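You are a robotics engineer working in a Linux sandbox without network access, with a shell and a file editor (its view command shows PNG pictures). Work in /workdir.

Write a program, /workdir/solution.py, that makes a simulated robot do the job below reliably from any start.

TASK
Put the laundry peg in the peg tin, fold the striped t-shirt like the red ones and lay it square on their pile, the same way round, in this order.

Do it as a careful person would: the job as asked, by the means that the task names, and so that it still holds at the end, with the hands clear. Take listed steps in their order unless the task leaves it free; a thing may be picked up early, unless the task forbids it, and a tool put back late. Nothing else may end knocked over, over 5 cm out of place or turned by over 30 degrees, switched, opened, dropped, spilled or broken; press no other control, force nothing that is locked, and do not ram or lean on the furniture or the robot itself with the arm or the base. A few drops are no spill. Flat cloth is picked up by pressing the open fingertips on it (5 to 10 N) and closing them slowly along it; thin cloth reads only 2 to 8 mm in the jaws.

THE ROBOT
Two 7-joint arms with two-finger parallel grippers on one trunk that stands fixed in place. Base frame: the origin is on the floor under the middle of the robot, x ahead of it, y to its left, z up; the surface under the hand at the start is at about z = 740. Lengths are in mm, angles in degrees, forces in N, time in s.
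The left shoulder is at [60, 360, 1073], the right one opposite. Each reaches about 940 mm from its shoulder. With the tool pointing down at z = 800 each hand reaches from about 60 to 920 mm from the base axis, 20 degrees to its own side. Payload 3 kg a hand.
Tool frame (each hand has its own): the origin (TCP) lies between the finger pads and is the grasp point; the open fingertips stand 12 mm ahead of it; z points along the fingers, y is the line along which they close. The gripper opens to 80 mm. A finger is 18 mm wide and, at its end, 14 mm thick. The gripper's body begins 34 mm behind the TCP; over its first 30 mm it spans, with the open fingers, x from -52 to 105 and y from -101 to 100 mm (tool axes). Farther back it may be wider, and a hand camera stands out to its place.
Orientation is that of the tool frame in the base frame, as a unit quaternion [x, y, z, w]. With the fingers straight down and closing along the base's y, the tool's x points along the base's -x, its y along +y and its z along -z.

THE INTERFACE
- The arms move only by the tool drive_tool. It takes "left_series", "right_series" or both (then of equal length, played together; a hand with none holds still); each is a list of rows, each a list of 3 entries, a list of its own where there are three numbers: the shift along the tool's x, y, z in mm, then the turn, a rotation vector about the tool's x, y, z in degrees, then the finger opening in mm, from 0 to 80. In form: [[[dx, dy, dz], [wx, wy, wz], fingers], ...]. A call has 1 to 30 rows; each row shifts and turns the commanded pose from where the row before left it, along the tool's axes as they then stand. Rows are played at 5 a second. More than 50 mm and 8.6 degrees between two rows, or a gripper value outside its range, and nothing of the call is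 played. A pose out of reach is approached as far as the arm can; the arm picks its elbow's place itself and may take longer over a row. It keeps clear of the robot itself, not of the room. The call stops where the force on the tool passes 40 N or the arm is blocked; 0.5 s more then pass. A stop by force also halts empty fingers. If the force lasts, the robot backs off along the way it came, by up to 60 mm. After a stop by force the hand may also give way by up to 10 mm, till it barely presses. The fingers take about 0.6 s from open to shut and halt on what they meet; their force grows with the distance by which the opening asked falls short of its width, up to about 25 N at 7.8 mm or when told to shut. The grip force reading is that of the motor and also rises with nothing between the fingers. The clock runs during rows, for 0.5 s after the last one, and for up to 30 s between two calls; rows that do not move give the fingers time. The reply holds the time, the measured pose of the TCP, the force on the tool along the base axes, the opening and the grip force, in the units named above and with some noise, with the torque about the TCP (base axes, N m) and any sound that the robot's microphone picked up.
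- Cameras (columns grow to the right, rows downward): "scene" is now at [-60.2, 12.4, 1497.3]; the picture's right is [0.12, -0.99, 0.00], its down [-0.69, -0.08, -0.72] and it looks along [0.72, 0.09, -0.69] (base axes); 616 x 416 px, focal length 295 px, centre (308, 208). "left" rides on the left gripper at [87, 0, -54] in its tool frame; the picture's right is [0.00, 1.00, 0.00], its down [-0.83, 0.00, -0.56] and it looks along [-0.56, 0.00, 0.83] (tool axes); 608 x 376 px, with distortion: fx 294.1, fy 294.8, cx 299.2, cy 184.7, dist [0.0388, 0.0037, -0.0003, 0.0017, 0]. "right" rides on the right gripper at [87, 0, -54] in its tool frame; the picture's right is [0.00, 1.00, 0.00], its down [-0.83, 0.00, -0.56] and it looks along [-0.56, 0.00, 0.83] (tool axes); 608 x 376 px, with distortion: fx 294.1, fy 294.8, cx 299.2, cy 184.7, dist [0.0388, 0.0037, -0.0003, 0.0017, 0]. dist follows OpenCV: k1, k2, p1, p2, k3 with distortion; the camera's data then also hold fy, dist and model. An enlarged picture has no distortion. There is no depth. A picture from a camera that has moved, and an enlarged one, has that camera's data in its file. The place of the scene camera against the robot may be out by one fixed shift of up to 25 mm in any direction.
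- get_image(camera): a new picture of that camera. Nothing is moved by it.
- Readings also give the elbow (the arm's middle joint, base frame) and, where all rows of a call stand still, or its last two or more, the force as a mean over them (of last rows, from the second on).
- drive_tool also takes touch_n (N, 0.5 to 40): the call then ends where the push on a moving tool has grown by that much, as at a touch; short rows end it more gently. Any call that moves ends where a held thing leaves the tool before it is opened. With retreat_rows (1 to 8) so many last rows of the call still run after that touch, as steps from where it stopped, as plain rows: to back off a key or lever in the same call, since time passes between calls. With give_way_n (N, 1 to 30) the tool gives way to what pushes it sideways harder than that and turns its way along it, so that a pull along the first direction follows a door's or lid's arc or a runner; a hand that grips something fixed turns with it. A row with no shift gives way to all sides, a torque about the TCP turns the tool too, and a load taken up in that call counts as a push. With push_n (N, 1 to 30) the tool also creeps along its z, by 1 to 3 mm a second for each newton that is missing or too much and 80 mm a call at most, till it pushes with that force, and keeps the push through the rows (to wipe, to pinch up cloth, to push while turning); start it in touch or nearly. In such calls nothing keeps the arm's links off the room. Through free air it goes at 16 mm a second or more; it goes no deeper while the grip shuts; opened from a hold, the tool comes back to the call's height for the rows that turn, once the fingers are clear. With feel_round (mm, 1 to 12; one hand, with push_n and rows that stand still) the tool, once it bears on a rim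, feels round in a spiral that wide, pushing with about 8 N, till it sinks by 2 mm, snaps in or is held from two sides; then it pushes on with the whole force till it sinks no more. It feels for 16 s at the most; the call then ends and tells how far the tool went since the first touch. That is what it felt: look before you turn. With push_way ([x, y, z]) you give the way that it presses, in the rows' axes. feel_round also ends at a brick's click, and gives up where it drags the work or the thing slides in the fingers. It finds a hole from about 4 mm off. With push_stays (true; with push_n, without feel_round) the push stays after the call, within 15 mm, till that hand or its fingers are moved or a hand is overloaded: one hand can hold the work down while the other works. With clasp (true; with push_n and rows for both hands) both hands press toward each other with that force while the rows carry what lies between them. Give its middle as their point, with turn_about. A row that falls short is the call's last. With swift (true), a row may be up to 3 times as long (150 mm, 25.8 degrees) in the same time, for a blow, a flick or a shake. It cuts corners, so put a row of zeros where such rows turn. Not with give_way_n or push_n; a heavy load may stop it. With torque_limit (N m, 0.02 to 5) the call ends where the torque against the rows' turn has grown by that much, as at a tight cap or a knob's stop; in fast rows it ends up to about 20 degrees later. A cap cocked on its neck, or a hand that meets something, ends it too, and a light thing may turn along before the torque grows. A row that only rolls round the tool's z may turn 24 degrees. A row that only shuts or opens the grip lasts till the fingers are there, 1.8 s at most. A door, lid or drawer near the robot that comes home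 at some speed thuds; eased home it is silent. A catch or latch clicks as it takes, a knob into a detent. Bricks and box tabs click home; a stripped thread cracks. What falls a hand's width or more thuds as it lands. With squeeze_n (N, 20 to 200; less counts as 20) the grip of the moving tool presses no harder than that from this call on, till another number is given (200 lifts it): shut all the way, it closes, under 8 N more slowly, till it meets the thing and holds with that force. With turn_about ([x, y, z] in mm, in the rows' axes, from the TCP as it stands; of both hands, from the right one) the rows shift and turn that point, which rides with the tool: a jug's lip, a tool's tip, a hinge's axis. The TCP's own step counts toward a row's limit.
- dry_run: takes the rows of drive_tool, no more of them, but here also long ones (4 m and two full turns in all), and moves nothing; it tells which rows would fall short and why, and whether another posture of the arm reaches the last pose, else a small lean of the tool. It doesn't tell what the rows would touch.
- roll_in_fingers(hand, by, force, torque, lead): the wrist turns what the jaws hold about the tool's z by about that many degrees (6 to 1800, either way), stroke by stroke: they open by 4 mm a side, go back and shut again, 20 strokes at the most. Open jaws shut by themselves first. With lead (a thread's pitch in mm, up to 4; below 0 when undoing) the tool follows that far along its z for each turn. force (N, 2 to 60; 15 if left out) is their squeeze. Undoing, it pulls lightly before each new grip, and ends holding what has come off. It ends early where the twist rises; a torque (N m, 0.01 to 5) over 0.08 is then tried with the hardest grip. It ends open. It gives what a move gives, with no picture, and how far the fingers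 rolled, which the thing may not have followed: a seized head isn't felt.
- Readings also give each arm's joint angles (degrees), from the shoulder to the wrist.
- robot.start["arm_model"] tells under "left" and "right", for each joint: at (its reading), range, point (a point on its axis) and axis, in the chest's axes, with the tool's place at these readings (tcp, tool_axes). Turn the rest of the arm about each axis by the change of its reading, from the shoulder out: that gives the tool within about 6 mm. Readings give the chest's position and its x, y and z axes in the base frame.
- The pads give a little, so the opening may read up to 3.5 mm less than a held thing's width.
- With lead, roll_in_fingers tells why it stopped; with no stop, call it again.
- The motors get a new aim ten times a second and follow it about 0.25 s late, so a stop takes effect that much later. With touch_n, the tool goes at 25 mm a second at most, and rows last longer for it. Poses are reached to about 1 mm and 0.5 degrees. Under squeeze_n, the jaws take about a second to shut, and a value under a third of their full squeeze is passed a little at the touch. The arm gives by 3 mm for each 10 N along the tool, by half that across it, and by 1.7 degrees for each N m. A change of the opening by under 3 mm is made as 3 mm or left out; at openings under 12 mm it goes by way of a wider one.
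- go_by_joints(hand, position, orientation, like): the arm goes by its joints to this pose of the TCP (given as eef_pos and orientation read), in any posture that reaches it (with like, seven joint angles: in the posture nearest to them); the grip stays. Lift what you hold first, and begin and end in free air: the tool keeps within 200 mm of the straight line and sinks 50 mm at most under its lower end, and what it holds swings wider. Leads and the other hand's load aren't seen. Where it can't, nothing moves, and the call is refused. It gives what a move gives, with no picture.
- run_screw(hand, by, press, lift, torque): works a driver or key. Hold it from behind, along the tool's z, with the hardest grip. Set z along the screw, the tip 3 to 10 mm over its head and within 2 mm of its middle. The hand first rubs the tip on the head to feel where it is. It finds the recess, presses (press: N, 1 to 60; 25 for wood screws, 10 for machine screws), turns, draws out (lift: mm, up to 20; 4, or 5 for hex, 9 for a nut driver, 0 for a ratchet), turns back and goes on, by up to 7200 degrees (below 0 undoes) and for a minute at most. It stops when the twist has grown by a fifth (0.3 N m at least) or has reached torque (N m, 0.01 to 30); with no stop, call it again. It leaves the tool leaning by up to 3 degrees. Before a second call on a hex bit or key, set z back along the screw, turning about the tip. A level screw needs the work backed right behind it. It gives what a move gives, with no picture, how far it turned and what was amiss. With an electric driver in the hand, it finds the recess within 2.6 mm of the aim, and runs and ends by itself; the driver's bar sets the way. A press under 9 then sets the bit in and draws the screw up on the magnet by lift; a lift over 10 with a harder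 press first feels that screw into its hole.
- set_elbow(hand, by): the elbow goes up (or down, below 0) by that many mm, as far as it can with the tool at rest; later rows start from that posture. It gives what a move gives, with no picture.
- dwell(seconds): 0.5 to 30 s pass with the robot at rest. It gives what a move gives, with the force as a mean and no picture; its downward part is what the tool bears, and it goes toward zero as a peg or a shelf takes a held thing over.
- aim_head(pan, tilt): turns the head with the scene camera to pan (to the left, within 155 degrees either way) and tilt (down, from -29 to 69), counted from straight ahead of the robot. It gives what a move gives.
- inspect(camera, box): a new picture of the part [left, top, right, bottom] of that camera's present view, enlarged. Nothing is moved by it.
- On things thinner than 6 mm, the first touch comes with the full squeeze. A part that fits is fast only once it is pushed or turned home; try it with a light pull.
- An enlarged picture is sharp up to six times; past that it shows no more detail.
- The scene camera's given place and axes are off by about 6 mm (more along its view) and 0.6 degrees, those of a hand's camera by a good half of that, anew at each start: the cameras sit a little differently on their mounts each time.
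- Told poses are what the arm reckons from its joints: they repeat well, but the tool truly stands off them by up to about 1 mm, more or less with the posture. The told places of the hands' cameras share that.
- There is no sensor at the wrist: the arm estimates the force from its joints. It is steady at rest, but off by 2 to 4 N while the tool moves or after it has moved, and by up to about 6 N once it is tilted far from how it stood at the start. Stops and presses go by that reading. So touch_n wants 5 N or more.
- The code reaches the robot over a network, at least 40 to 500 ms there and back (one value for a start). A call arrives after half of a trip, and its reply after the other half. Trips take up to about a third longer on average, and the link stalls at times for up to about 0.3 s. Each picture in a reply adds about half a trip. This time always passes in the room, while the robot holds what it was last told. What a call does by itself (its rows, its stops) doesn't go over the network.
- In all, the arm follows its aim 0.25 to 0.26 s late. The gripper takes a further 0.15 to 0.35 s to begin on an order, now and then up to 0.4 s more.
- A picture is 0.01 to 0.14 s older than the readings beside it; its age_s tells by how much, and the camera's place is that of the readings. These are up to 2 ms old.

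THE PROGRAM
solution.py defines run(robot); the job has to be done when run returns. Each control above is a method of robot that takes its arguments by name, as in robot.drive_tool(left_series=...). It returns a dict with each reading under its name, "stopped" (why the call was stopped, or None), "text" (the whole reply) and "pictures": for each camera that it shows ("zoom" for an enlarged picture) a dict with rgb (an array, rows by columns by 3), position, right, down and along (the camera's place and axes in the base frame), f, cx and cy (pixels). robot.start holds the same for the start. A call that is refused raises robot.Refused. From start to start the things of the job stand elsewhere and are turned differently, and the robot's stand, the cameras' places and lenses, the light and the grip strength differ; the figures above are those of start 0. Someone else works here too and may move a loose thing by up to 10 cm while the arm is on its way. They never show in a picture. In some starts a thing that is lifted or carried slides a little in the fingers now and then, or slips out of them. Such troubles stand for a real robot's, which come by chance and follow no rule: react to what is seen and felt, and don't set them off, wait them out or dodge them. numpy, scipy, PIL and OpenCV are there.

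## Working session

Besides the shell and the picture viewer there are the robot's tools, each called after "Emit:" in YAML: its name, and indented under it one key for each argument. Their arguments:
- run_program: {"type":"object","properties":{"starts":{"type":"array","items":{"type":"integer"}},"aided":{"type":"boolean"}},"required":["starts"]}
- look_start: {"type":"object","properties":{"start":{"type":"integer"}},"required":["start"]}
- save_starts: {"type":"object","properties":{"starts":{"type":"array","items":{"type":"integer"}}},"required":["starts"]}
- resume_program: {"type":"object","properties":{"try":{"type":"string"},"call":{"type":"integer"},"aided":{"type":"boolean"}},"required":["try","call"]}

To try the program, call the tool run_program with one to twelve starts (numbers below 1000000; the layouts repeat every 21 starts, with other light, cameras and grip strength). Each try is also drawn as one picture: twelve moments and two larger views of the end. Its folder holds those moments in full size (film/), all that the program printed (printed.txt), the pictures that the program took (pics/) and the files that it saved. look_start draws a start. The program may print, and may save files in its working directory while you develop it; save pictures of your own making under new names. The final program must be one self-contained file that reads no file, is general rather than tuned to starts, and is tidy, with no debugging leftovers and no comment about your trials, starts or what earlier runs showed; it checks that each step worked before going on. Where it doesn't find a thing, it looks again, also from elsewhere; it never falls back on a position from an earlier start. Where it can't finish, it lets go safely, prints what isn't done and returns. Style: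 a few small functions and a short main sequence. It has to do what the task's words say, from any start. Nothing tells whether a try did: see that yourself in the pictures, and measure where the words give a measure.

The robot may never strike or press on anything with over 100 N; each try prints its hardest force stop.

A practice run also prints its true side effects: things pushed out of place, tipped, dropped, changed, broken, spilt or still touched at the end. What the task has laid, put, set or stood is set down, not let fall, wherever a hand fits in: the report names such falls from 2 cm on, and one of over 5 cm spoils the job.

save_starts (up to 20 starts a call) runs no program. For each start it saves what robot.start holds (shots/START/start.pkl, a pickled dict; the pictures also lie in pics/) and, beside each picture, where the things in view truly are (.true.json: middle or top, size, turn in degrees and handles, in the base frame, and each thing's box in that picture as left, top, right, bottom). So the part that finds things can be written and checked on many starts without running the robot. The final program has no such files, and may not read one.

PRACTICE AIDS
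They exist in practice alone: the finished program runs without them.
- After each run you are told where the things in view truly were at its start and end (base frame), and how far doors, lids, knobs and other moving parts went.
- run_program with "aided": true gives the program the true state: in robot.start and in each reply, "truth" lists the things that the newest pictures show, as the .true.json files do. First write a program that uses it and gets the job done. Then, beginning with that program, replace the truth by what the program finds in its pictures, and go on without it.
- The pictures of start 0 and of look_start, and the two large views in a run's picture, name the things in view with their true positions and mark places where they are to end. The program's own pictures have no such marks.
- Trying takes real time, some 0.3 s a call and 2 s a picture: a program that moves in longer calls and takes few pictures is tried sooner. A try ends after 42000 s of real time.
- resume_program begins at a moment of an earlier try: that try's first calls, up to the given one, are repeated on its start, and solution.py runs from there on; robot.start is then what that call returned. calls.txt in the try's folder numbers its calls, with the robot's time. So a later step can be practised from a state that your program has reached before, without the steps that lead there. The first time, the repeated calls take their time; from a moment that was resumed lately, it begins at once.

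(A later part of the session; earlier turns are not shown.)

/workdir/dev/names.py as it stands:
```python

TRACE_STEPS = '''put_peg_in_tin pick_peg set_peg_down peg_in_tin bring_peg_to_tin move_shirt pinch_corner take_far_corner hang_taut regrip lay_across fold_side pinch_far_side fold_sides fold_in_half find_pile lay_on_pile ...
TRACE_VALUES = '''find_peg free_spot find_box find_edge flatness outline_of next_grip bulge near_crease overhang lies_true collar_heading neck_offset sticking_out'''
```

```bash
cd /workdir; sed -n 320,392p src/d_job.py; cat src/b_see.py
```

```text
                if hangs_by_one_side(hang):
                    return hang, changes
                change_grip(arms, table, hang)
        except Slip:
            free_empty_hands(arms)
        changes += 1
    raise Trouble('the shirt does not come to lie flat')


def free_empty_hands(arms):
    empty = [hand for hand in SIDE if not arms.holds(hand)]
    if empty:
        rise(arms, empty, 70)


# ---------------------------------------------------------------- folding

def in_turn(*aims):
    return {hand: [both[hand] for both in aims] for hand in aims[0]}


def fold_over(arms, creases, reaches, heights, pose):
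    """Carry the held edge over the crease and let go.

    For each hand: a point of the crease, the way on from it, and the height of the cloth on which the edge lands.
    pose gives the hands' aims for their places, in the air or once the edge is down.
    """
    def aims(ahead, up, beyond=0, lift=0, opening=None):
        places = {hand: np.append(creases[hand] + ahead * reach + (beyond - 0.8 * heights[hand] * (up == 0)) * unit(reach),
                                  TABLE + TIPS + heights[hand] + up * np.linalg.norm(reach) + lift)
                  for hand, reach in reaches.items()}
        return {hand: aim._replace(opening=opening) for hand, aim in pose(places, up == 0).items()}
    gap = 17 + max(map(arms.width, SIDE))
    arms.carry(in_turn(aims(-1, 0.03), aims(-0.6, 0.52), aims(0, 0.8), aims(0.55, 0.55), aims(1, 0, 0, 4)), step=35)
    arms.move(in_turn(*[aims(1, 0, 0, 0, gap)] * 3, aims(1, 0, 26), aims(1, 0, 34, 100)), step=35)


def fold_side(arms, lie, grips, side):
    """Fold the near (-1) or far (1) side, held at these (u, v), onto the shirt. The far sleeve lands on the near one."""
    inward, turn = -side * lie.axes[0], lie.angle - 90
    creases = {'left': CREASE, 'right': CREASE - 4 * (side > 0)}          # the hem end spreads when it is carried

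    def pose(places, down):
        return {hand: Aim(place, upright(facing(hand) + turn, -14, heading(inward))) if down
                else in_air(hand, place, facing(hand) + turn, most=20) for hand, place in places.items()}
    fold_over(arms, {hand: lie.place([side * creases[hand], v]) for hand, (_, v) in grips.items()},
              {hand: (u - creases[hand]) * inward for hand, (u, _) in grips.items()},
              {'left': 27 if side > 0 else 14, 'right': 14}, pose)


JAW = 40.0                         # the opening for taking an edge


def lay_across(arms, table, u):
    """Lay the shirt down toward the robot and fold the side that is held, at these u, back over it."""
    run = np.sqrt((span_of(arms) - 14) ** 2 - (u['left'] - u['right']) ** 2)
    grips = {'left': (u['left'], GRIPS['hem'][1] + run), 'right': (u['right'], GRIPS['hem'][1])}
    y = table.free_middle(-44) - LENGTH / 2
    far = min(farthest_x(hand, y + v, 895) for hand, (_, v) in grips.items())
    in_reach = farthest_x('left', y + GRIPS['sleeve'][1], 832) - GRIPS['sleeve'][0] - JAW / 2
    x = min(np.clip(in_reach, table.edge + CREASE - 4, table.edge + CREASE + 20), 652, far - 240)
    lie, paths = Lie((x, y), 90), {}
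    for hand, (u, v) in grips.items():
        end = np.append(lie.place([6 - u, v]), TABLE + TIPS + 20)
        top = np.array([min(far, x + 285), end[1], TABLE + TIPS + 262 + u])
        paths[hand] = [in_air(hand, place, facing(hand)) for place in (top, top, top, (top + end) / 2, end)]
    arms.carry(paths)
    fold_side(arms, lie, grips, -1)
    return lie


def pinch_far_side(arms, table, points, lies):
    """Take the far edge by the sleeve and by the hem. Returns the u at which each hand has it."""
# ---------------------------------------------------------------- seeing

def project(picture, points):
    d = np.asarray(points, float) - picture['position']
    depth = np.maximum(d @ picture['along'], 1.0)
    x, y = d @ picture['right'] / depth, d @ picture['down'] / depth
    if 'dist' in picture:
        k1, k2, p1, p2, _ = picture['dist']
        r2 = x * x + y * y
        gain = 1 + k1 * r2 + k2 * r2 * r2
        x, y = (x * gain + 2 * p1 * x * y + p2 * (r2 + 2 * x * x),
                y * gain + p1 * (r2 + 2 * y * y) + 2 * p2 * x * y)
    return picture['cx'] + picture['f'] * x, picture['cy'] + picture.get('fy', picture['f']) * y


def disc(size):
    return cv2.getStructuringElement(cv2.MORPH_ELLIPSE, (size, size))


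def morph(mask, how, size):
    return cv2.morphologyEx(mask.astype(np.uint8), how, disc(size)) > 0


def blur(image, sigma):
    return cv2.GaussianBlur(image.astype(np.float32), (0, 0), sigma)


def distance_to(view, mask):
    return np.minimum(cv2.distanceTransform((~mask).astype(np.uint8), cv2.DIST_L2, 3), 9999) * view.res


class View:
    """A picture redrawn on a level plane (or on an upright one, with x as the height), and its colours."""

    def __init__(self, picture, low, high, level, res=2.0, upright=False):
        self.low, self.res, self.level, self.eye = np.array(low, float), res, level, np.array(picture['position'])
        self.x, self.y = np.meshgrid(np.arange(low[0], high[0], res), np.arange(low[1], high[1], res), indexing='ij')
        plane = [self.x, self.y, np.full_like(self.x, level)]
        col, row = project(picture, np.stack(plane[::-1] if upright else plane, -1))
        rows, cols = picture['rgb'].shape[:2]
        self.seen = (col > 1) & (col < cols - 2) & (row > 1) & (row < rows - 2)
        if 'dist' in picture:
            self.seen &= (row < 258) | (np.abs(col - 300) < 70)       # the open fingers hide the rest
        self.rgb = cv2.remap(picture['rgb'], col.astype(np.float32), row.astype(np.float32), cv2.INTER_LINEAR)
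        bright = np.log(blur(self.rgb, 1.2 / res) + 4)
        red, blue = bright[..., 0] - bright[..., 1], bright[..., 2] - bright[..., 1]
        wood = self.seen & (blue < -0.3) & (red < 0.33)
        if wood.sum() < 200:
            raise Trouble('the table is not in view')
        burnt = self.rgb[..., 0] > 248          # what is over-exposed loses some of its red
        red = np.where(wood & burnt, np.maximum(red, 0.13), red)
        red, blue = red - np.median(red[wood]), blue - np.median(blue[wood])
        self.light = bright[..., 1]
        self.table = self.seen & (blue < 0.12) & (np.abs(red) < 0.12)
        self.red = self.seen & (blue > 0.2) & (red > 0.3 - 0.1 * burnt)
        self.top = self.seen & self.hull(morph(self.table | self.red, cv2.MORPH_OPEN, self.size(24)))
        x, y = self.points(self.top | morph(self.table, cv2.MORPH_OPEN, self.size(14))).T
        near = upright | ((self.x < x.max() + 60) & (self.y > y.min() - 60) & (self.y < y.max() + 60))
        self.cloth = self.seen & near & (blue > 0.29) & (red < -0.045) & (red > -0.42)
        self.blue = self.top & (blue > 0.5) & (red < -0.42)
        self.beige = self.top & (blue > 0.14) & (blue < 0.42) & (red > -0.07) & (red < 0.13)

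    def hull(self, mask):
        corners = [cv2.findNonZero(blob.astype(np.uint8)) for blob in self.blobs(mask, 6000)]
        if not corners:
            raise Trouble('the table is not in view')
        return cv2.fillConvexPoly(np.zeros(mask.shape, np.uint8), cv2.convexHull(np.vstack(corners)), 1) > 0

    def points(self, mask):
        return np.stack([self.x[mask], self.y[mask]], -1)

    def pixels(self, points):
        return (np.asarray(points) - self.low) / self.res

    def at(self, image, points):
        index = np.clip(np.rint(self.pixels(points)).astype(int), 0, np.array(image.shape[:2]) - 1)
        return image[index[..., 0], index[..., 1]]

    def footprint(self, mask, below):
        """What is left of a thick thing's mask without its sides, which reach this far below the view's level."""
        gain = (self.eye[2] - self.level) / (self.eye[2] - self.level + below)
        return mask & self.at(mask, self.eye[:2] + gain * (np.stack([self.x, self.y], -1) - self.eye[:2]))

    def size(self, mm):
        return int(mm / self.res) // 2 * 2 + 1

    def blobs(self, mask, least):
        """The mask's connected parts of at least this area, the largest first, with their holes filled."""
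        contours, _ = cv2.findContours(mask.astype(np.uint8), cv2.RETR_EXTERNAL, cv2.CHAIN_APPROX_SIMPLE)
        contours = sorted(contours, key=cv2.contourArea, reverse=True)
        return [cv2.drawContours(np.zeros(mask.shape, np.uint8), [c], -1, 1, -1) > 0
                for c in contours if cv2.contourArea(c) * self.res ** 2 >= least]

    def shirt(self, allowed=True):
        mask = self.cloth & allowed & ~morph(self.blue, cv2.MORPH_DILATE, self.size(8))
        mask = morph(morph(mask, cv2.MORPH_CLOSE, self.size(6)), cv2.MORPH_OPEN, self.size(10))
        stripes = np.abs(self.stripes(mask)) > 0.5
        found = [b for b in self.blobs(mask, 1500) if (b & stripes).sum() > 0.15 * b.sum()]
        if not found:
            raise Trouble('the striped t-shirt is not in view')
        return found[0]

    def stripes(self, mask):
        """Per pixel a complex number: 0 on plain cloth, else of size 1 at twice the heading across the stripes."""
        inner = morph(mask, cv2.MORPH_ERODE, self.size(10))
        along_x, along_y = np.gradient(blur(self.light, 2 / self.res), self.res)
        twice = inner * (along_x + 1j * along_y) ** 2
        sigma = 9 / self.res
        mean = (blur(twice.real, sigma) + 1j * blur(twice.imag, sigma)) / (blur(inner, sigma) + 0.05)
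        return mask * mean / np.maximum(np.abs(mean), 0.0008)


Box = namedtuple('Box', 'centre length width angle')


def box_round(points):
    """The smallest rectangle round the points; angle is the heading of its long side."""
    centre, (a, b), angle = cv2.minAreaRect(points.astype(np.float32))
    return Box(np.array(centre), max(a, b), min(a, b), wrap(angle if a >= b else angle + 90, 180))


def larger_things(view):
    return morph(view.cloth & ~view.beige, cv2.MORPH_OPEN, view.size(14)) | view.red | view.blue


def find_peg(view):
    mask = view.beige & ~morph(larger_things(view) | ~view.top, cv2.MORPH_DILATE, view.size(8))
    mask = morph(morph(mask, cv2.MORPH_CLOSE, view.size(7)), cv2.MORPH_OPEN, view.size(7))
    for blob in view.blobs(mask, 400):
        box = box_round(view.points(blob))
        rim = morph(blob, cv2.MORPH_DILATE, view.size(24)) & ~morph(blob, cv2.MORPH_DILATE, view.size(10))
        if 55 < box.length < 115 and box.width < 42 and view.table[rim & view.top].mean() > 0.5:
            return box
    return None


def find_box(view, mask, length, width):
    """The patch of this colour that has about this size."""
    for blob in view.blobs(morph(mask, cv2.MORPH_CLOSE, view.size(8)), 0.5 * length * width):
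        box = box_round(view.points(blob))
        if box.length < length + 90 and box.width < width + 90:
            return box
    return None


def find_edge(view):
    """How far ahead the table begins."""
    return float(np.percentile([view.x[column.argmax(), 0] for column in view.top.T if column.any()], 30))


class Lie:
    """How the flat shirt lies: where its hem's middle is and which way its collar points."""

    def __init__(self, origin, angle):
        self.origin, self.angle = np.array(origin, float), angle
        self.axes = np.array([way(angle - 90), way(angle)])

    def place(self, own):
        return self.origin + np.asarray(own, float) @ self.axes

    def own(self, points):
        return (np.asarray(points) - self.origin) @ self.axes.T


def along_outline(corners, step=6.0):
    """Points along a chain of corners, and the unit normals there."""
    points, normals = [], []
    for a, b in zip(corners, corners[1:]):
        a, b = np.array(a, float), np.array(b, float)
        for share in np.arange(step / 2, np.linalg.norm(b - a), step):
            points.append(a + share * unit(b - a))
            normals.append(unit([b[1] - a[1], a[0] - b[0]]))
    return np.array(points), np.array(normals)


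def rim_of(view, mask):
    """The mask's outline, where it is really seen against something else."""
    hidden = morph(~view.top, cv2.MORPH_DILATE, 5)
    return mask & ~morph(mask, cv2.MORPH_ERODE, 3) & ~hidden


def corner_lie(points, lie, part):
    """How the shirt lies, judging by its far hem corner or sleeve tip alone; lie is a rough guess."""
    out = POINTING[part] @ lie.axes
    tip = points[np.argmax(points @ out)]
    inner = points[np.linalg.norm(points - tip, axis=1) < 70].mean(0)
    angle = lie.angle + np.clip(wrap(heading(tip - inner) - heading(out)), -25, 25)
    return Lie(tip + 3 * out - Lie((0, 0), angle).place(CORNERS[part]), angle)


def flatness(view, mask, lies):
    """How much of the far half's outline is where it should be, going by its two corners."""
    own = np.array(list(CORNERS.values()))
    seen = np.array([lies[part].place(corner) for part, corner in zip(CORNERS, own)])
    angle = 90 + heading(seen[1] - seen[0]) - heading(own[1] - own[0])
    lie = Lie(seen.mean(0) - Lie((0, 0), angle).place(own.mean(0)), wrap(angle))
    outline = lie.place(along_outline(HALF_OUTLINE[:-1])[0])
    return np.mean(view.at(distance_to(view, rim_of(view, mask)), outline) < 14)


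def side_edge(own, rows, side):
    """How far these (u, v) reach to one side, in each row."""
    return np.array([(side * own[np.abs(own[:, 1] - row) < 5, 0]).max(initial=0) for row in rows])


def near_crease(points, guess):
    """How the shirt lies, judging by its folded near side, and by how much that crease is crooked."""
    rows = np.arange(40, 390, 20)
    edge = side_edge(guess.own(points), rows, -1)
    line = np.polyfit(rows, edge, 1)
    hem, collar = (guess.place([CREASE + 3 - np.polyval(line, row), row]) for row in (0, LENGTH))
    lie = Lie(hem, heading(collar - hem))
    u, v = lie.own(points).T
    start = np.percentile(v[u < 20], 0.7)
    return Lie(lie.place([0, start]), lie.angle), np.abs(np.polyval(line, rows) - edge).max()


def neck_offset(own):
    """The u at which the top edge of these (u, v) looks most like a collar between two shoulders."""
    top, across = own[own[:, 1] > YOKE, ::-1], np.arange(-70, 72, 4.0)
    shape = np.interp(np.abs(across), [0, 30, 45, 147], [416, 418, 424, 385])

    def misfit(shift):
        gaps = side_edge(top, across + shift, 1) - shape
        return np.abs(gaps - np.polyval(np.polyfit(across, gaps, 1), across)).mean()
    return min(range(-40, 41, 4), key=misfit)


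def outline_of(points, angle):
    """The rectangle round the partly folded shirt, whose length runs about this way."""
    lie = Lie((0, 0), angle + wrap(box_round(points).angle - angle, 90))
    low, high = np.percentile(lie.own(points), [0.3, 99.7], axis=0)
    return Box(lie.place((low + high) / 2), *(high - low)[::-1], lie.angle)


def middle_at(points, box, row):
    """The point halfway across the partly folded shirt, this far along from the middle of its outline."""
    lie = Lie(box.centre, box.angle)
    u, v = lie.own(points).T
    return lie.place([np.percentile(u[np.abs(v - row) < 40], [2, 98]).mean(), row])


def bulge(points, box):
    """The most by which a part of the folded shirt sticks out of one of its sides."""
    own, rows = Lie(box.centre, box.angle).own(points), np.arange(15 - box.length / 2, box.length / 2 - 25, 8)
    return max(edge.max() - np.median(edge) for edge in (side_edge(own, rows, side) for side in (1, -1)))


def sticking_out(own):
    """Where these (u, v) stick out most at the pile's sides: the side, the row, how far they reach and how far they should."""
    rows, found = np.arange(-100, 105, 10), []
    for side in (1, -1):
        edge = side_edge(own, rows, side)
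        weights = np.maximum(edge - edge.max() + 8, 0) * (np.abs(rows - rows[edge.argmax()]) < 45)
        line = np.clip(np.percentile(edge, 30), FOLDED[1] / 2 - 14, FOLDED[1] / 2 + 8)
        found.append((side, np.clip(np.average(rows, weights=weights), -80, 80), edge.max(), line))
    return max(found, key=lambda spot: spot[2] - spot[3])


def collar_heading(view, box):
    """Which end of the pile has the collar: its seam is dark and its neck is cut in."""
    u, v = Lie(box.centre, box.angle).own(np.stack([view.x, view.y], -1)).transpose(2, 0, 1)
    dark = np.maximum(0, blur(view.light, 7) - blur(view.light, 1))
    signs = [dark[(np.abs(u) < 40) & (np.abs(end * v - 58) < 24)].mean()
             + 0.02 * np.mean(~view.red[(np.abs(u) < 30) & (np.abs(end * v - box.length / 2 + 8) < 5)]) for end in (1, -1)]
    return wrap(box.angle + 180 * (signs[1] > signs[0]))


def overhang(packet, pile):
    """The most by which a corner of the folded shirt's outline is off the pile's edges."""
    signs = np.array([(1, 1), (1, -1), (-1, 1), (-1, -1)]) / 2
    corners = Lie(packet.centre, packet.angle).place(signs * [packet.width, packet.length])
    return np.abs(Lie(pile.centre, pile.angle).own(corners) - signs * FOLDED[::-1]).max()


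def shows_heart(view, mask):
    return any(blob.sum() * view.res ** 2 < 2500 for blob in view.blobs(view.red & mask, 100))


def farthest_tip(points, direction, inset=40, near=None):
    """A place to pinch just inside the part that reaches farthest in this direction, near a given place if any."""
    reach = points @ unit(direction)
    if near is not None:
        gaps = points - near
        reach -= 0.008 * (gaps @ way(heading(direction) + 90)) ** 2 + 999 * (np.linalg.norm(gaps, axis=1) > 110)
    return points[np.linalg.norm(points - points[np.argmax(reach)], axis=1) < inset].mean(0)


def pattern_at(own):
    """What the shirt has at these (u, v): 0 nothing, 1 stripes, 2 plain cloth."""
    pattern = cv2.fillPoly(np.zeros((400, 400), np.uint8), [np.rint(OUTLINE[:, ::-1] / 5 + 200).astype(np.int32)], 1)
    index = np.clip(np.rint(own / 5 + 200).astype(int), 0, 399)
    return pattern[index[..., 0], index[..., 1]] * (1 + (own[..., 1] > YOKE))


class Hang:
    """The shirt as it hangs taut between the hands, doubled over the line from one grip to the other.

    Places on it are (s, d): s from the left hand toward the right one, d down from that line.
    """

    def __init__(self, view, left, span):
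        mask, self.span = view.shirt(), span
        self.grid = np.stack(np.meshgrid(np.arange(10, span, 14.0), np.arange(40, 450, 14.0)), -1).reshape(-1, 2)
        pixels = left[[2, 1]] - self.grid[:, ::-1]
        self.stripes = view.at(view.stripes(mask), pixels)
        self.filled = view.at(mask, pixels)
        self.seen = self.filled & (view.at(view.top, pixels) | (np.abs(self.stripes) > 0.6))      # the wall is plain too
        self.front = shows_heart(view, mask)
        rim, normals = along_outline(np.vstack([OUTLINE, OUTLINE[:1]]), 25)
        spots = np.vstack([rim - 12 * normals, (rim - 55 * normals)[::2]])
        pairs = np.array([(a, b) for a in spots[spots[:, 0] > 0] for b in spots])
        nudges = (np.indices((3, 3, 3, 3)).reshape(4, -1).T - 1).reshape(-1, 2, 2)
        for step in (12, 6, 0):
            pairs = pairs[np.abs(np.linalg.norm(pairs[:, 0] - pairs[:, 1], axis=1) - min(0.93 * span, 490)) < 35]
            misfits = self.misfits(pairs)
            pairs = (pairs[np.argsort(misfits)[:5], None] + step * nudges).reshape(-1, 2, 2)
        self.misfit, self.ends = misfits.min(), pairs[0]
        self.grips = dict(zip(SIDE, self.ends))
        self.depth = self.grid[self.seen, 1].max(initial=0)

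    def own(self, ends, places, side):
        """The (u, v) that hang at these places, on one side of the line."""
        start, run = ends[..., 0, None, :], ends[..., 1, None, :] - ends[..., 0, None, :]
        across = side * run[..., ::-1] * [1, -1] * self.span / (run ** 2).sum(-1, keepdims=True)
        return start + places[:, :1] / self.span * run + places[:, 1:] * across

    def misfits(self, pairs):
        """For each pair of grips, the share of the picture that it doesn't explain."""
        kinds, costs = [], []
        for side in (1, -1):
            kinds.append(pattern_at(self.own(pairs, self.grid, side)))
            run = (pairs[:, 1] - pairs[:, 0]) @ [-side, 1j]
            expected = (kinds[-1] == 1) * (run / np.abs(run))[:, None] ** 2
            costs.append(np.where(self.filled, 0.5 * np.abs(self.stripes - expected), 0.7))
        totals = [np.where(kinds[a] > 0, costs[a], np.where(kinds[b] > 0, costs[b], self.seen)).sum(1)
                  for a, b in ((0, 1), (1, 0))]
        return np.minimum(*totals) / max(self.seen.sum(), 1)

    def place(self, own):
        run = self.ends[1] - self.ends[0]
        across, along = Lie(self.ends[0], heading(run)).own(own)
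        stretch = self.span / np.linalg.norm(run)
        return np.array([along * stretch, abs(across) / stretch])

    def layers(self, places):
        return sum((pattern_at(self.own(self.ends, places, side)) > 0).astype(int) for side in (1, -1))
```

```bash
cd /workdir; cat dev/x.py; cat dev/wrap.py; cat dev/build.sh; ls runs | tail -15; python3 dev/story.py runs/038_start220 runs/038_start215 | head -150
```

```text
import os, time
REAL = 14500
_fold_in_half = fold_in_half
def fold_in_half(*a):
    global REAL
    REAL = max(REAL, min(18000, time.time() - _T0 + 4800))
    return _fold_in_half(*a)
_fold_and_stack = fold_and_stack
def fold_and_stack(arms, table):
    _fold_and_stack(arms, table)
    print('JOB DONE at', _S['t'], np.round(np.hstack(table.home)))
    packet_on_pile(arms, table)


# ================= development logging =================
import os, time, pickle, functools, traceback
_LOG = open('log.txt', 'w'); _T0 = time.time(); _S = {'n': 0, 'calls': 0, 't': 0.0, 'truth': None, 'depth': 0}
START = int(os.getcwd().split('start')[-1].split('_')[0]) if 'start' in os.getcwd() else 0
class TimeUp(BaseException): pass
def _f(x):
    if isinstance(x, (Arms, Table, View)): return '.'
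    if isinstance(x, Hang): return f'Hang(span {x.span:.0f} mis {x.misfit:.2f} {x.ends.round().astype(int).tolist()} depth {x.depth:.0f} front {x.front})'
    if isinstance(x, Lie): return f'Lie({_f(x.origin)},{x.angle:.1f})'
    if isinstance(x, Aim): return f'Aim({_f(x.place)})'
    if isinstance(x, np.ndarray): return str(np.round(x.astype(float), 1).tolist()) if x.size < 9 else '[..]'
    if isinstance(x, (float, np.floating)): return f'{x:.2f}'
    if isinstance(x, (tuple, list)): return '(' + ','.join(map(_f, x)) + ')'
    if isinstance(x, dict): return '{' + ','.join(f'{str(k)[0]}:{_f(v)}' for k, v in x.items()) + '}'
    return str(x)
def log(*a): print('  ' * _S['depth'] + ' '.join(map(_f, a)), file=_LOG, flush=True)
_call = Arms.call
def _logged_call(self, control, **kw):
    if _S['t'] > globals().get('LIMIT', 1e9) or time.time() - _T0 > globals().get('REAL', 1e9): raise TimeUp()
    r = _call(self, control, **kw); _S['calls'] += 1; _S['t'] = r.get('time_s', _S['t'])
    if control in ('get_image', 'inspect'):
        _S['truth'] = r.get('truth'); _S['pic'] = next(iter(r['pictures'].values()))
        for t in r.get('truth') or []:
            if t['name'].startswith('striped'): log('  truth', t['centre'], t.get('own_corners'), 'neck', t.get('neck'), 'open', t.get('lies_open'), 'top', t.get('top_z'), {k + ' ': v for k, v in t.items() if k not in ('name', 'centre', 'own_corners', 'neck', 'lies_open', 'top_z', 'box')})
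    else:
        hs = [h for h in SIDE if h + '_series' in kw]
        log(f"#{_S['calls']} t{r['time_s']} r{time.time() - _T0:.0f}", *[k for k in kw if 'series' not in k], *[f"{h[0].upper()}{np.round(r[h + '_eef_pos']).astype(int).tolist()} F{np.round(r[h + '_contact_force']).astype(int).tolist()} w{r[h + '_width']} g{r[h + '_grasp_force']:.0f} q{np.round(r[h + '_joint angles']).astype(int).tolist()}".replace(', ', ',') for h in hs], r['stopped'] or '')
    return r
Arms.call = _logged_call
_move = Arms.move
def _checked_move(self, paths, *a, **k):
    r = _move(self, paths, *a, **k)
    for h, p in paths.items():
        p = p if isinstance(p, Aim) else p[-1]; n = self.now(h)
        d, t = np.linalg.norm(p.place - n.place), np.degrees((p.turn.inv() * n.turn).magnitude())
        if not r and 'push_n' not in k and (d > 8 or t > 5): log('SHORT', h, round(d), round(t), p.place, self.readings.get('text', '').partition('as far as the arm can:')[2].split('\n')[0][:160])
    return r
Arms.move = _checked_move
_vinit = View.__init__
def _logged_view(self, picture, *a, **k):
    _S['n'] += 1; self.n = _S['n']; name = f"v{_S['n']:02d}_{_S.get('where', '')}"; self.name = name
    pickle.dump((picture, a, k, _S['truth']), open(name + '.pkl', 'wb')); log('  view', name)
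    _vinit(self, picture, *a, **k)
    cv2.imwrite(name + '.png', self.rgb[::-1, ::-1, ::-1])
View.__init__ = _logged_view
def _traced(name, where=True):
    fn = globals()[name]
    @functools.wraps(fn)
    def g(*a, **k):
        old = _S.get('where', '')
        if where: log('>', name, *a); _S['where'] = name; _S['depth'] += 1
        try: r = fn(*a, **k)
        except Trouble as e: log('! ', name, e); raise
        finally:
            if where: _S['depth'] -= 1; _S['where'] = old
        if r is not None: log('<', name, r)
        return r
    globals()[name] = g
for _n in TRACE_STEPS.split():
    if _n in globals(): _traced(_n)
for _n in TRACE_VALUES.split():
    if _n in globals(): _traced(_n, False)
_run = run
def run(robot):
    try: (globals().get('dev_run') or _run)(robot)
    except TimeUp: log('TIME UP'); print('TIME UP')
    except Exception: log(traceback.format_exc()); print(traceback.format_exc()[-600:])
    print('sim time', _S['t'])
#!/bin/bash
# usage: build.sh [final | extra.py]
cd /workdir
if [ "$1" = final ]; then cat src/[a-z]_*.py > solution.py; else cat src/[a-z]_*.py dev/names.py $1 dev/wrap.py > solution.py; fi
python3 -m py_compile solution.py
034_start99
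036_start85
037_start85
038_start210
038_start211
038_start212
038_start213
038_start215
038_start216
038_start217
038_start219
038_start220
038_start222
038_start223
038_start224
===== runs/038_start220
  #36/44 pinch_corner .
  #43/58 take_far_corner right
  #51/78 v15 374 0.26 [[223,273],[-135,164]] d236 F 3.1/30 2.7/17
  #51/78 regrip keep  left 
  #60/94 !!!! regrip the fingers took no cloth 0.0/23
  #61/96 take_far_corner left
  #69/118 v18 476 0.28 [[217,257],[-255,299]] d292 b 2.7/30 3.1/30
  #69/118 regrip keep  left 
  #79/142 v20 485 0.57 [[160,299],[-154,21]] d278 b 2.7/30 3.5/18
  #81/145 take_far_corner right
  #90/171 v22 518 0.29 [[224,303],[-142,2]] d278 b 3.9/18 3.5/18
  #90/171 regrip keep  right 
  #99/189 v24 374 0.22 [[166,360],[112,0]] d404 b 2.0/30 3.5/18
  #99/189 LAY {l:165.80,r:120}
  #104/201 v25 flatness 0.53
  #104/201 v25 near_crease (Lie([677.5,-195.4],99.1),43.77)
  #108/208 pinched 2.0/18
  #110/213 v26 329 0.14 [[205,347],[166,24]] d418 F 2.0/18 2.7/30
  #110/213 LAY {l:159.54,r:136.35}
  #115/226 v27 flatness 0.87
  #115/226 v27 near_crease (Lie([621.6,-279.1],87.0),1.99)
  #118/235 pinched 3.1/30 2.3/30
  #118/235 v27 lies_true True
  #120/241 fold_in_half .
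  #121/243 v28 outline_of ([640.2,-48.1],410,150,90)
  #121/243 !!!! fold_in_half the sides are not folded neatly 80.0/0 80.0/0
  #121/243 let_go .
  #125/249 v29 covers_pile False
  #127/250 v30 find_pile ([842.2,-399.9],229,189,-0.71)
  #127/250 pinch_corner .
  #134/265 take_far_corner right
  #142/286 v33 486 0.32 [[166,18],[-104,364]] d236 b 4.3/30 3.1/18
  #142/286 regrip keep  right 
  #151/302 !!!! regrip the fingers took no cloth 0.0/23
  #152/303 take_far_corner right
  #160/323 v36 509 0.29 [[166,0],[-104,364]] d222 b 3.1/30 3.1/17
  #160/323 regrip keep  right 
  #169/338 !!!! regrip the fingers took no cloth 0.0/23
  #170/340 take_far_corner right
  #179/366 v39 509 0.31 [[166,0],[-104,364]] d236 b 3.5/19 3.1/17
  #179/366 regrip keep  right 
  #188/382 !!!! regrip the fingers took no cloth 0.0/22
  #189/383 take_far_corner right
  #198/409 v42 510 0.31 [[166,0],[-104,364]] d236 b 3.5/17 3.1/17
  #198/409 regrip keep  right 
  #207/424 !!!! regrip the fingers took no cloth 0.0/22
  #208/425 take_far_corner right
  #216/446 v45 507 0.35 [[166,0],[-104,364]] d236 b 3.5/30 3.1/18
  #216/446 regrip keep  right 
  #225/463 !!!! regrip the fingers took no cloth 0.0/23
  #226/464 take_far_corner right
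  #235/492 v48 512 0.32 [[166,0],[-104,364]] d222 b 3.5/18 3.1/18
  #235/492 regrip keep  right 
  #244/507 !!!! regrip the fingers took no cloth 0.0/23
  #245/509 take_far_corner right
  #254/535 v51 522 0.36 [[166,-6],[-87,372]] d222 b 3.1/18 3.1/17
  #254/535 regrip keep  left 
  #263/554 v53 383 0.31 [[137,6],[162,391]] d390 F 3.1/19 2.3/31
  #263/554 regrip keep  left 
  #273/580 v55 522 0.29 [[166,24],[-134,364]] d222 b 3.1/19 3.1/19
  #273/580 regrip keep  right 
  #282/597 v57 298 0.32 [[34,371],[-255,299]] d376 F 2.0/29 3.1/19
  #282/597 regrip keep  left 
  #291/617 v59 460 0.40 [[144,367],[-41,18]] d292 b 2.3/30 2.7/30
  #291/617 regrip keep  right 
  #301/640 v61 410 0.39 [[140,324],[-111,-6]] d292 F 2.3/19 2.7/30
  #301/640 regrip keep  right 
  #311/664 v63 438 0.55 [[104,365],[-61,30]] d222 b 3.9/19 2.7/30
  #313/666 take_far_corner left
===== runs/038_start215
  #38/49 pinch_corner .
  #44/58 take_far_corner right
  #52/78 v15 440 0.32 [[247,340],[-134,171]] d250 b 2.9/33 2.6/33
  #52/78 regrip keep  left 
  #61/99 v17 385 0.26 [[227,352],[155,18]] d404 F 2.9/33 3.8/33
  #61/99 LAY {l:226.67,r:140}
  #66/113 v18 flatness 1
  #66/113 v18 near_crease (Lie([639.1,-312.8],86.4),7.27)
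  #70/121 pinched 2.2/20
  #72/126 v19 373 0.17 [[156,391],[124,12]] d418 b 2.2/20 2.6/33
  #72/126 LAY {l:175.55,r:138.34}
  #77/139 v20 flatness 0.98
  #77/139 v20 near_crease (Lie([640.7,-282.3],89.3),3.65)
  #81/147 pinched 2.6/21
  #83/152 v21 355 0.15 [[193,365],[160,18]] d418 F 2.6/21 2.6/33
  #83/152 LAY {l:157.81,r:137.81}
  #88/166 v22 flatness 0.48
  #88/166 v22 near_crease (Lie([639.6,-288.9],90.9),2.64)
  #91/171 pinched 2.6/33 2.6/33
  #93/176 v23 359 0.11 [[169,365],[143,12]] d404 b 2.6/33 2.6/33
  #93/176 LAY {l:178.05,r:138.57}
  #98/189 v24 flatness 0.71
  #98/189 v24 near_crease (Lie([637.3,-288.2],89.7),2.61)
  #102/196 pinched 2.6/20
  #104/202 v25 364 0.19 [[178,378],[124,24]] d432 F 2.6/20 2.6/33
  #104/202 LAY {l:177.03,r:136.38}
  #109/216 v26 flatness 0.68
  #109/216 v26 near_crease (Lie([642.4,-281.5],90.7),3.11)
  #112/221 pinched 2.6/33 2.6/33
  #112/221 v26 lies_true True
  #114/226 fold_in_half .
  #115/228 v27 outline_of ([648.7,-78.8],406,204,90)
  #115/228 !!!! fold_in_half the sides are not folded neatly 80.0/0 80.0/0
  #115/228 let_go .
  #119/235 v28 covers_pile False
  #121/237 v29 find_pile ([783.3,-538.5],229,189,9.27)
  #121/237 pinch_corner .
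  #127/249 take_far_corner left
  #136/276 v32 505 0.30 [[144,385],[-148,57]] d236 b 3.8/26 2.6/18
  #136/276 regrip keep  right 
  #146/299 v34 380 0.28 [[147,156],[-166,24]] d292 F 3.5/18 2.6/18
  #146/299 regrip keep  right 
  #155/320 v36 393 0.28 [[102,393],[75,-6]] d348 b 2.2/33 2.6/17
  #155/320 LAY {l:120,r:120}
  #160/331 v37 flatness 0.40
  #160/331 v37 near_crease (Lie([671.5,-206.3],98.4),67.61)
  #164/339 pinched 1.9/20
  #166/343 v38 260 0.19 [[184,378],[159,106]] d432 F 2.2/20 1.9/33
  #166/343 regrip keep  right 
  #170/352 !!!! regrip the table is not in view 79.7/0
  #170/352 let_go .
  #176/362 v40 covers_pile False
  #178/363 v41 find_pile ([783.0,-537.3],229,189,8.53)
  #178/363 pinch_corner .
  #184/374 take_far_corner left
  #195/404 v44 475 0.34 [[150,379],[-87,45]] d236 b 3.2/32 6.1/20
  #195/404 regrip keep  right 
  #204/422 v46 393 0.55 [[92,341],[-61,6]] d278 F 2.2/33 6.1/20
  #206/425 take_far_corner left
  #215/450 v48 531 0.31 [[193,365],[-117,30]] d236 b 2.2/33 3.2/20
  #215/450 regrip keep  right 
  #225/473 v50 385 0.17 [[169,365],[105,24]] d348 b 2.2/19 3.2/20
  #225/473 LAY {l:169.23,r:120}
  #230/485 v51 flatness 0.97
  #230/485 v51 near_crease (Lie([649.1,-269.5],90.4),12.85)
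  #234/493 pinched 2.6/20
  #236/498 v52 361 0.15 [[209,334],[166,0]] d404 F 2.9/20 2.2/33
  #236/498 LAY {l:157.14,r:140.43}
  #241/510 v53 flatness 1
  #241/510 v53 near_crease (Lie([650.8,-274.9],92.4),3.51)
  #245/517 pinched 2.6/20
  #245/517 v53 lies_true True
  #247/522 fold_in_half .
  #248/524 v54 outline_of ([646.1,-64.1],421.52,193.55,93.37)
  #255/540 lay_on_pile .
  #256/544 v55 outline_of ([646.1,36.2],220,194,90)
  #258/546 v56 find_pile ([783.3,-538.5],229,189,9.46)
  #265/558 v57 find_pile ([657.1,-254.9],229,189,9.66)
  #267/560 carry_to_pile [..]
```

```bash
cd /workdir; cat dev/mont.py; ls runs/038_start220/*.png | head -80; grep -n "#142 " -A32 runs/038_start220/log.txt | cut -c1-260
```

```text
import sys,cv2,numpy as np,os
def mont(files,out,cols=3,w=616,h=416,labels=None):
    ims=[]
    for i,f in enumerate(files):
        im=cv2.imread(f) if isinstance(f,str) else f.copy()
        s=min(w/im.shape[1],h/im.shape[0]); im=cv2.resize(im,None,fx=s,fy=s,interpolation=cv2.INTER_CUBIC if s>1 else cv2.INTER_AREA)
        c=np.zeros((h,w,3),np.uint8); c[:im.shape[0],:im.shape[1]]=im[:h,:w]
        lab=labels[i] if labels else (os.path.basename(f)[:-4] if isinstance(f,str) else '')
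        cv2.putText(c,lab,(5,18),0,0.55,(0,0,255),2); ims.append(c)
    while len(ims)%cols: ims.append(np.zeros((h,w,3),np.uint8))
    cv2.imwrite(out,np.vstack([np.hstack(ims[i:i+cols]) for i in range(0,len(ims),cols)]))
if __name__=='__main__':
    mont(sys.argv[4:],'/workdir/pics/'+sys.argv[1]+'.png',int(sys.argv[2]),int(sys.argv[3]),int(int(sys.argv[3])*0.675))
runs/038_start220/film.png
runs/038_start220/v01_.png
runs/038_start220/v02_.png
runs/038_start220/v03_put_peg_in_tin.png
runs/038_start220/v04_pick_peg.png
runs/038_start220/v05_pick_peg.png
runs/038_start220/v06_put_peg_in_tin.png
runs/038_start220/v07_pick_peg.png
runs/038_start220/v08_pick_peg.png
runs/038_start220/v09_bring_peg_to_tin.png
runs/038_start220/v10_bring_peg_to_tin.png
runs/038_start220/v11_peg_in_tin.png
runs/038_start220/v12_find_pile.png
runs/038_start220/v13_pinch_corner.png
runs/038_start220/v14_take_far_corner.png
runs/038_start220/v15_hang_taut.png
runs/038_start220/v16_regrip.png
runs/038_start220/v17_take_far_corner.png
runs/038_start220/v18_hang_taut.png
runs/038_start220/v19_regrip.png
runs/038_start220/v20_hang_taut.png
runs/038_start220/v21_take_far_corner.png
runs/038_start220/v22_hang_taut.png
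runs/038_start220/v23_regrip.png
runs/038_start220/v24_hang_taut.png
runs/038_start220/v25_fold_sides.png
runs/038_start220/v26_hang_taut.png
runs/038_start220/v27_fold_sides.png
runs/038_start220/v28_fold_in_half.png
runs/038_start220/v29_covers_pile.png
runs/038_start220/v30_find_pile.png
runs/038_start220/v31_pinch_corner.png
runs/038_start220/v32_take_far_corner.png
runs/038_start220/v33_hang_taut.png
runs/038_start220/v34_regrip.png
runs/038_start220/v35_take_far_corner.png
runs/038_start220/v36_hang_taut.png
runs/038_start220/v37_regrip.png
runs/038_start220/v38_take_far_corner.png
runs/038_start220/v39_hang_taut.png
runs/038_start220/v40_regrip.png
runs/038_start220/v41_take_far_corner.png
runs/038_start220/v42_hang_taut.png
runs/038_start220/v43_regrip.png
runs/038_start220/v44_take_far_corner.png
runs/038_start220/v45_hang_taut.png
runs/038_start220/v46_regrip.png
runs/038_start220/v47_take_far_corner.png
runs/038_start220/v48_hang_taut.png
runs/038_start220/v49_regrip.png
runs/038_start220/v50_take_far_corner.png
runs/038_start220/v51_hang_taut.png
runs/038_start220/v52_regrip.png
runs/038_start220/v53_hang_taut.png
runs/038_start220/v54_regrip.png
runs/038_start220/v55_hang_taut.png
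runs/038_start220/v56_regrip.png
runs/038_start220/v57_hang_taut.png
runs/038_start220/v58_regrip.png
runs/038_start220/v59_hang_taut.png
runs/038_start220/v60_regrip.png
runs/038_start220/v61_hang_taut.png
runs/038_start220/v62_regrip.png
runs/038_start220/v63_hang_taut.png
runs/038_start220/v64_take_far_corner.png
228:    #142 t286.4 r6910 touch_n L[671,225,1214] F[0,-3,-1] w4.3 g30 q[-4,13,19,81,-4,86,-75] R[671,-261,1215] F[-1,4,0] w3.1 g18 q[-6,12,18,83,-3,86,-78] stopped in row 9 (left hand): the force on the tool changed by as much as was asked; the commanded pose 
229-      view v33_hang_taut
230-  < hang_taut Hang(span 486 mis 0.32 [[166, 18], [-104, 364]] depth 236 front False)
231-  < next_grip (right,[336.8, 184.9],[9.8, 16.1])
232-  > regrip . . Hang(span 486 mis 0.32 [[166, 18], [-104, 364]] depth 236 front False) right [336.8, 184.9] [9.8, 16.1]
233-    #144 t290.4 r7001 L[758,216,825] F[-1,-2,0] w4.3 g30 q[1,47,13,86,-14,48,-71] R[758,-249,824] F[-1,1,1] w3.1 g18 q[-1,46,12,88,-12,47,-74] 
234-    #145 t292.0 r7041 L[758,216,885] F[-1,0,0] w32.4 g0 q[0,42,14,86,-12,54,-71] 
235-    #146 t293.5 r7080 swift L[633,-88,1012] F[-1,0,1] w80.0 g0 q[28,42,18,67,-18,79,-43] 
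236-      view v34_regrip
237-    #148 t295.0 r7116 squeeze_n swift L[635,-87,1011] F[0,0,1] w31.6 g0 q[28,42,18,67,-18,79,-44] 
238-    SHORT left 250 42 [630.5, -105.5, 762.0]  row 1 (row 1: the arm would meet the other arm; short by 60.0 mm and 14.0 degrees)
239-    #149 t297.4 r7175 push_n L[635,-84,992] F[-1,2,0] w0.0 g23 q[28,42,17,69,-18,77,-43] 
240-    #150 t298.7 r7209 squeeze_n swift L[635,-84,993] F[-1,2,0] w41.7 g0 q[28,42,17,69,-18,77,-43] 
241-    SHORT left 232 42 [630.5, -105.5, 762.0]  row 1 (row 1: the arm would meet the other arm; short by 70.0 mm and 14.0 degrees)
242-    #151 t301.6 r7292 push_n L[635,-81,973] F[0,0,1] w0.0 g23 q[27,42,17,71,-18,74,-43] 
243-    !  regrip the fingers took no cloth
244-  #152 t303.1 r7330 L[634,-81,1043] F[-1,0,0] w28.1 g0 q[28,40,18,65,-17,83,-44] 
245-  > take_far_corner . . right
246-    #153 t307.1 r7425 swift L[468,432,1022] F[-2,0,0] w80.0 g0 q[-5,-20,-5,147,-2,52,-53] R[656,43,1299] F[-1,-1,-2] w3.1 g17 q[17,22,24,63,-11,76,-51] 
247-    #154 t310.9 r7511 R[658,-285,884] F[1,-1,0] w3.1 g18 q[-6,24,13,116,-8,40,-78] 
248-    #155 t312.9 r7575 swift L[656,45,1013] F[0,0,0] w80.0 g0 q[18,28,15,88,-15,70,-53] 
249-      view v35_take_far_corner
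250-    #157 t314.9 r7636 squeeze_n swift L[659,100,762] F[0,-1,-1] w32.0 g0 q[12,46,12,101,-16,36,-57] 
251-    #158 t317.3 r7709 push_n L[661,100,755] F[0,-1,7] w3.5 g30 q[12,46,12,100,-16,34,-57] 
252-  > hang_taut . .
253-    #159 t320.1 r7779 L[675,183,1212] F[0,0,-1] w3.1 g30 q[2,17,17,76,-5,88,-71] R[672,-220,1214] F[1,0,-1] w3.1 g18 q[-2,14,18,80,-4,87,-75] 
254-    #160 t323.3 r7838 touch_n L[673,238,1214] F[0,-5,-1] w3.1 g30 q[-2,13,16,81,-3,87,-77] R[672,-272,1216] F[0,2,0] w3.1 g17 q[-6,11,16,83,-3,86,-80] stopped in row 7 (left hand): the force on the tool changed by as much as was asked; the commanded pose n
255-      view v36_hang_taut
256-  < hang_taut Hang(span 509 mis 0.29 [[166, 0], [-104, 364]] depth 222 front False)
257-  < next_grip (right,[363.5, 185.1],[10.5, 15.7])
258-  > regrip . . Hang(span 509 mis 0.29 [[166, 0], [-104, 364]] depth 222 front False) right [363.5, 185.1] [10.5, 15.7]
259-    #162 t327.1 r7916 L[745,228,827] F[-1,-2,0] w3.1 g30 q[2,44,11,91,-12,46,-72] R[743,-261,826] F[0,1,1] w3.1 g18 q[-1,44,11,93,-11,45,-75] 
260-    #163 t328.7 r7951 L[745,228,886] F[-2,0,0] w31.2 g0 q[1,39,12,91,-10,51,-73] 
```

```bash
cd /workdir; python3 dev/mont.py m 3 600 runs/038_start220/v27_fold_sides.png runs/038_start220/v28_fold_in_half.png runs/038_start220/v34_regrip.png runs/038_start215/v26_fold_sides.png runs/038_start215/v27_fold_in_half.png runs/038_start220/v16_regrip.png; grep -n "#115 " -A32 runs/038_start220/log.txt | cut -c1-260;  grep -n "#166 " -A14 runs/038_start215/log.txt | cut -c1-260; grep -c "meet the other" runs/038_*/log.txt
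```

```text
179:  #115 t225.9 r4864 swift L[472,436,1020] F[-1,-1,0] w79.6 g0 q[-19,-19,9,147,3,52,-58] R[606,-15,1207] F[0,2,0] w80.0 g0 q[18,23,18,68,-3,96,35] 
180-    view v27_fold_sides
181-  < flatness 0.87
182-  < near_crease (Lie([621.6, -279.1],87.0),1.99)
183-  > pinch_far_side . . [..] {h:Lie([611.8, -284.3],85.4),s:Lie([551.8, -254.8],75.1)}
184-    #117 t228.7 r4872 squeeze_n swift L[827,29,809] F[-1,-1,0] w39.8 g0 q[13,67,15,58,-9,37,-30] R[771,-280,808] F[0,0,1] w39.8 g0 q[-7,50,16,84,-17,48,-70] 
185-    #118 t234.8 r4947 push_n L[841,14,758] F[-2,0,4] w3.1 g30 q[19,88,15,27,-8,47,-32] R[752,-277,755] F[-1,0,6] w2.3 g30 q[-6,53,15,88,-18,41,-68] 
186-  < pinch_far_side {l:209.84,r:139.41}
187-  < neck_offset 0
188-  < lies_true True
189-  > fold_side . Lie([621.6, -279.1],87.0) {l:(203.37,350.53),r:(130.38,14)} 1
190-    #119 t238.4 r5052 L[638,72,781] F[1,-4,1] w3.1 g30 q[18,40,8,111,-32,19,-41] R[674,-268,766] F[-2,3,1] w2.3 g30 q[0,39,6,117,-29,12,-55] 
191-    #120 t241.1 r5123 L[605,72,878] F[-1,0,0] w20.3 g0 q[14,24,13,121,-27,24,-44] R[642,-266,866] F[-1,1,1] w20.3 g0 q[-6,22,14,128,-24,18,-59] 
192-> fold_in_half . .
193-  #121 t243.1 r5129 swift L[469,434,1021] F[0,-1,1] w80.0 g0 q[-10,-19,0,147,0,52,-55] R[627,-12,1152] F[-2,0,1] w80.0 g0 q[20,28,15,67,-2,94,33] 
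194-    view v28_fold_in_half
195-  < outline_of ([640.2, -48.1],410.00,150.00,90.00)
196-  !  fold_in_half the sides are not folded neatly
197-> let_go . .
198-  #123 t244.6 r5134 L[469,434,1081] F[-1,-1,0] w80.0 g0 q[-10,-23,0,142,0,62,-55] R[628,-14,1211] F[-2,0,-1] w80.0 g0 q[22,32,14,52,-3,105,34] 
199-  #124 t247.1 r5140 swift L[471,435,1020] F[-2,1,1] w80.0 g0 q[-10,-19,0,147,0,52,-55] R[472,-466,1020] F[-1,0,0] w80.0 g0 q[-4,-18,-10,146,-4,52,-56] 
200-> covers_pile . .
201-  #125 t248.9 r5145 swift L[470,435,1020] F[0,-1,0] w80.0 g0 q[-10,-19,0,147,0,52,-55] R[773,-398,1082] F[0,0,0] w80.0 g0 q[1,33,-5,69,3,80,-4] 
202-    view v29_covers_pile
203-< covers_pile False
204-> make_room . .
205-  > find_pile . .
206-    #127 t250.2 r5149 swift L[470,435,1019] F[-1,0,0] w80.0 g0 q[-10,-19,0,147,0,52,-55] R[772,-399,1082] F[0,1,-1] w80.0 g0 q[1,34,-5,68,3,81,-5] 
207-      view v30_find_pile
208-    < find_box ([836.5, -399.8],221.66,176.75,-0.71)
209-  < find_pile ([842.2, -399.9],229.00,189.00,-0.71)
210-> fold_sides . .
211-  > pinch_corner . .
283:    #166 t343.1 r6609 touch_n L[713,44,1213] F[-1,-8,0] w2.2 g20 q[11,28,22,64,-10,79,-60] R[714,-216,1213] F[-1,9,1] w1.9 g33 q[-3,24,22,66,-8,91,-74] stopped in row 2 (left hand): the force on the tool changed by as much as was asked; the commanded pose 
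284-      view v38_hang_taut
285-  < hang_taut Hang(span 260 mis 0.19 [[184, 378], [159, 106]] depth 432 front True)
286-  < next_grip (right,[50.8, 383.6],[-14.6, 13.4])
287-  > regrip . . Hang(span 260 mis 0.19 [[184, 378], [159, 106]] depth 432 front True) right [50.8, 383.6] [-14.6, 13.4]
288-    #168 t348.2 r6718 L[856,36,825] F[0,-5,-1] w2.2 g20 q[13,68,14,59,-23,25,-56] R[856,-214,825] F[-1,5,0] w1.9 g33 q[1,62,15,63,-18,45,-71] 
289-    SHORT right 8 1 [854.1, -205.4, 825.0] 
290-    #169 t350.5 r6764 L[857,38,883] F[0,0,-2] w30.1 g0 q[12,61,15,63,-22,28,-57] 
291-    #170 t351.9 r6791 swift L[675,-4,1015] F[-1,0,0] w79.7 g0 q[20,37,17,73,-18,76,-50] 
292-      view v39_regrip
293-    !  regrip the table is not in view
294-  !  fold_sides the table is not in view
295-> let_go . .
296-  #172 t353.3 r6814 L[676,-3,1074] F[0,0,0] w79.7 g0 q[21,36,17,66,-17,84,-51] 
297-  #173 t355.3 r6853 swift L[471,362,1021] F[0,1,-1] w79.7 g0 q[-3,-20,3,148,1,52,-46] 
runs/038_start210/log.txt:0
runs/038_start211/log.txt:0
runs/038_start212/log.txt:0
runs/038_start213/log.txt:0
runs/038_start215/log.txt:0
runs/038_start216/log.txt:0
runs/038_start217/log.txt:5
runs/038_start219/log.txt:0
runs/038_start220/log.txt:19
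runs/038_start222/log.txt:0
runs/038_start223/log.txt:0
runs/038_start224/log.txt:0
```

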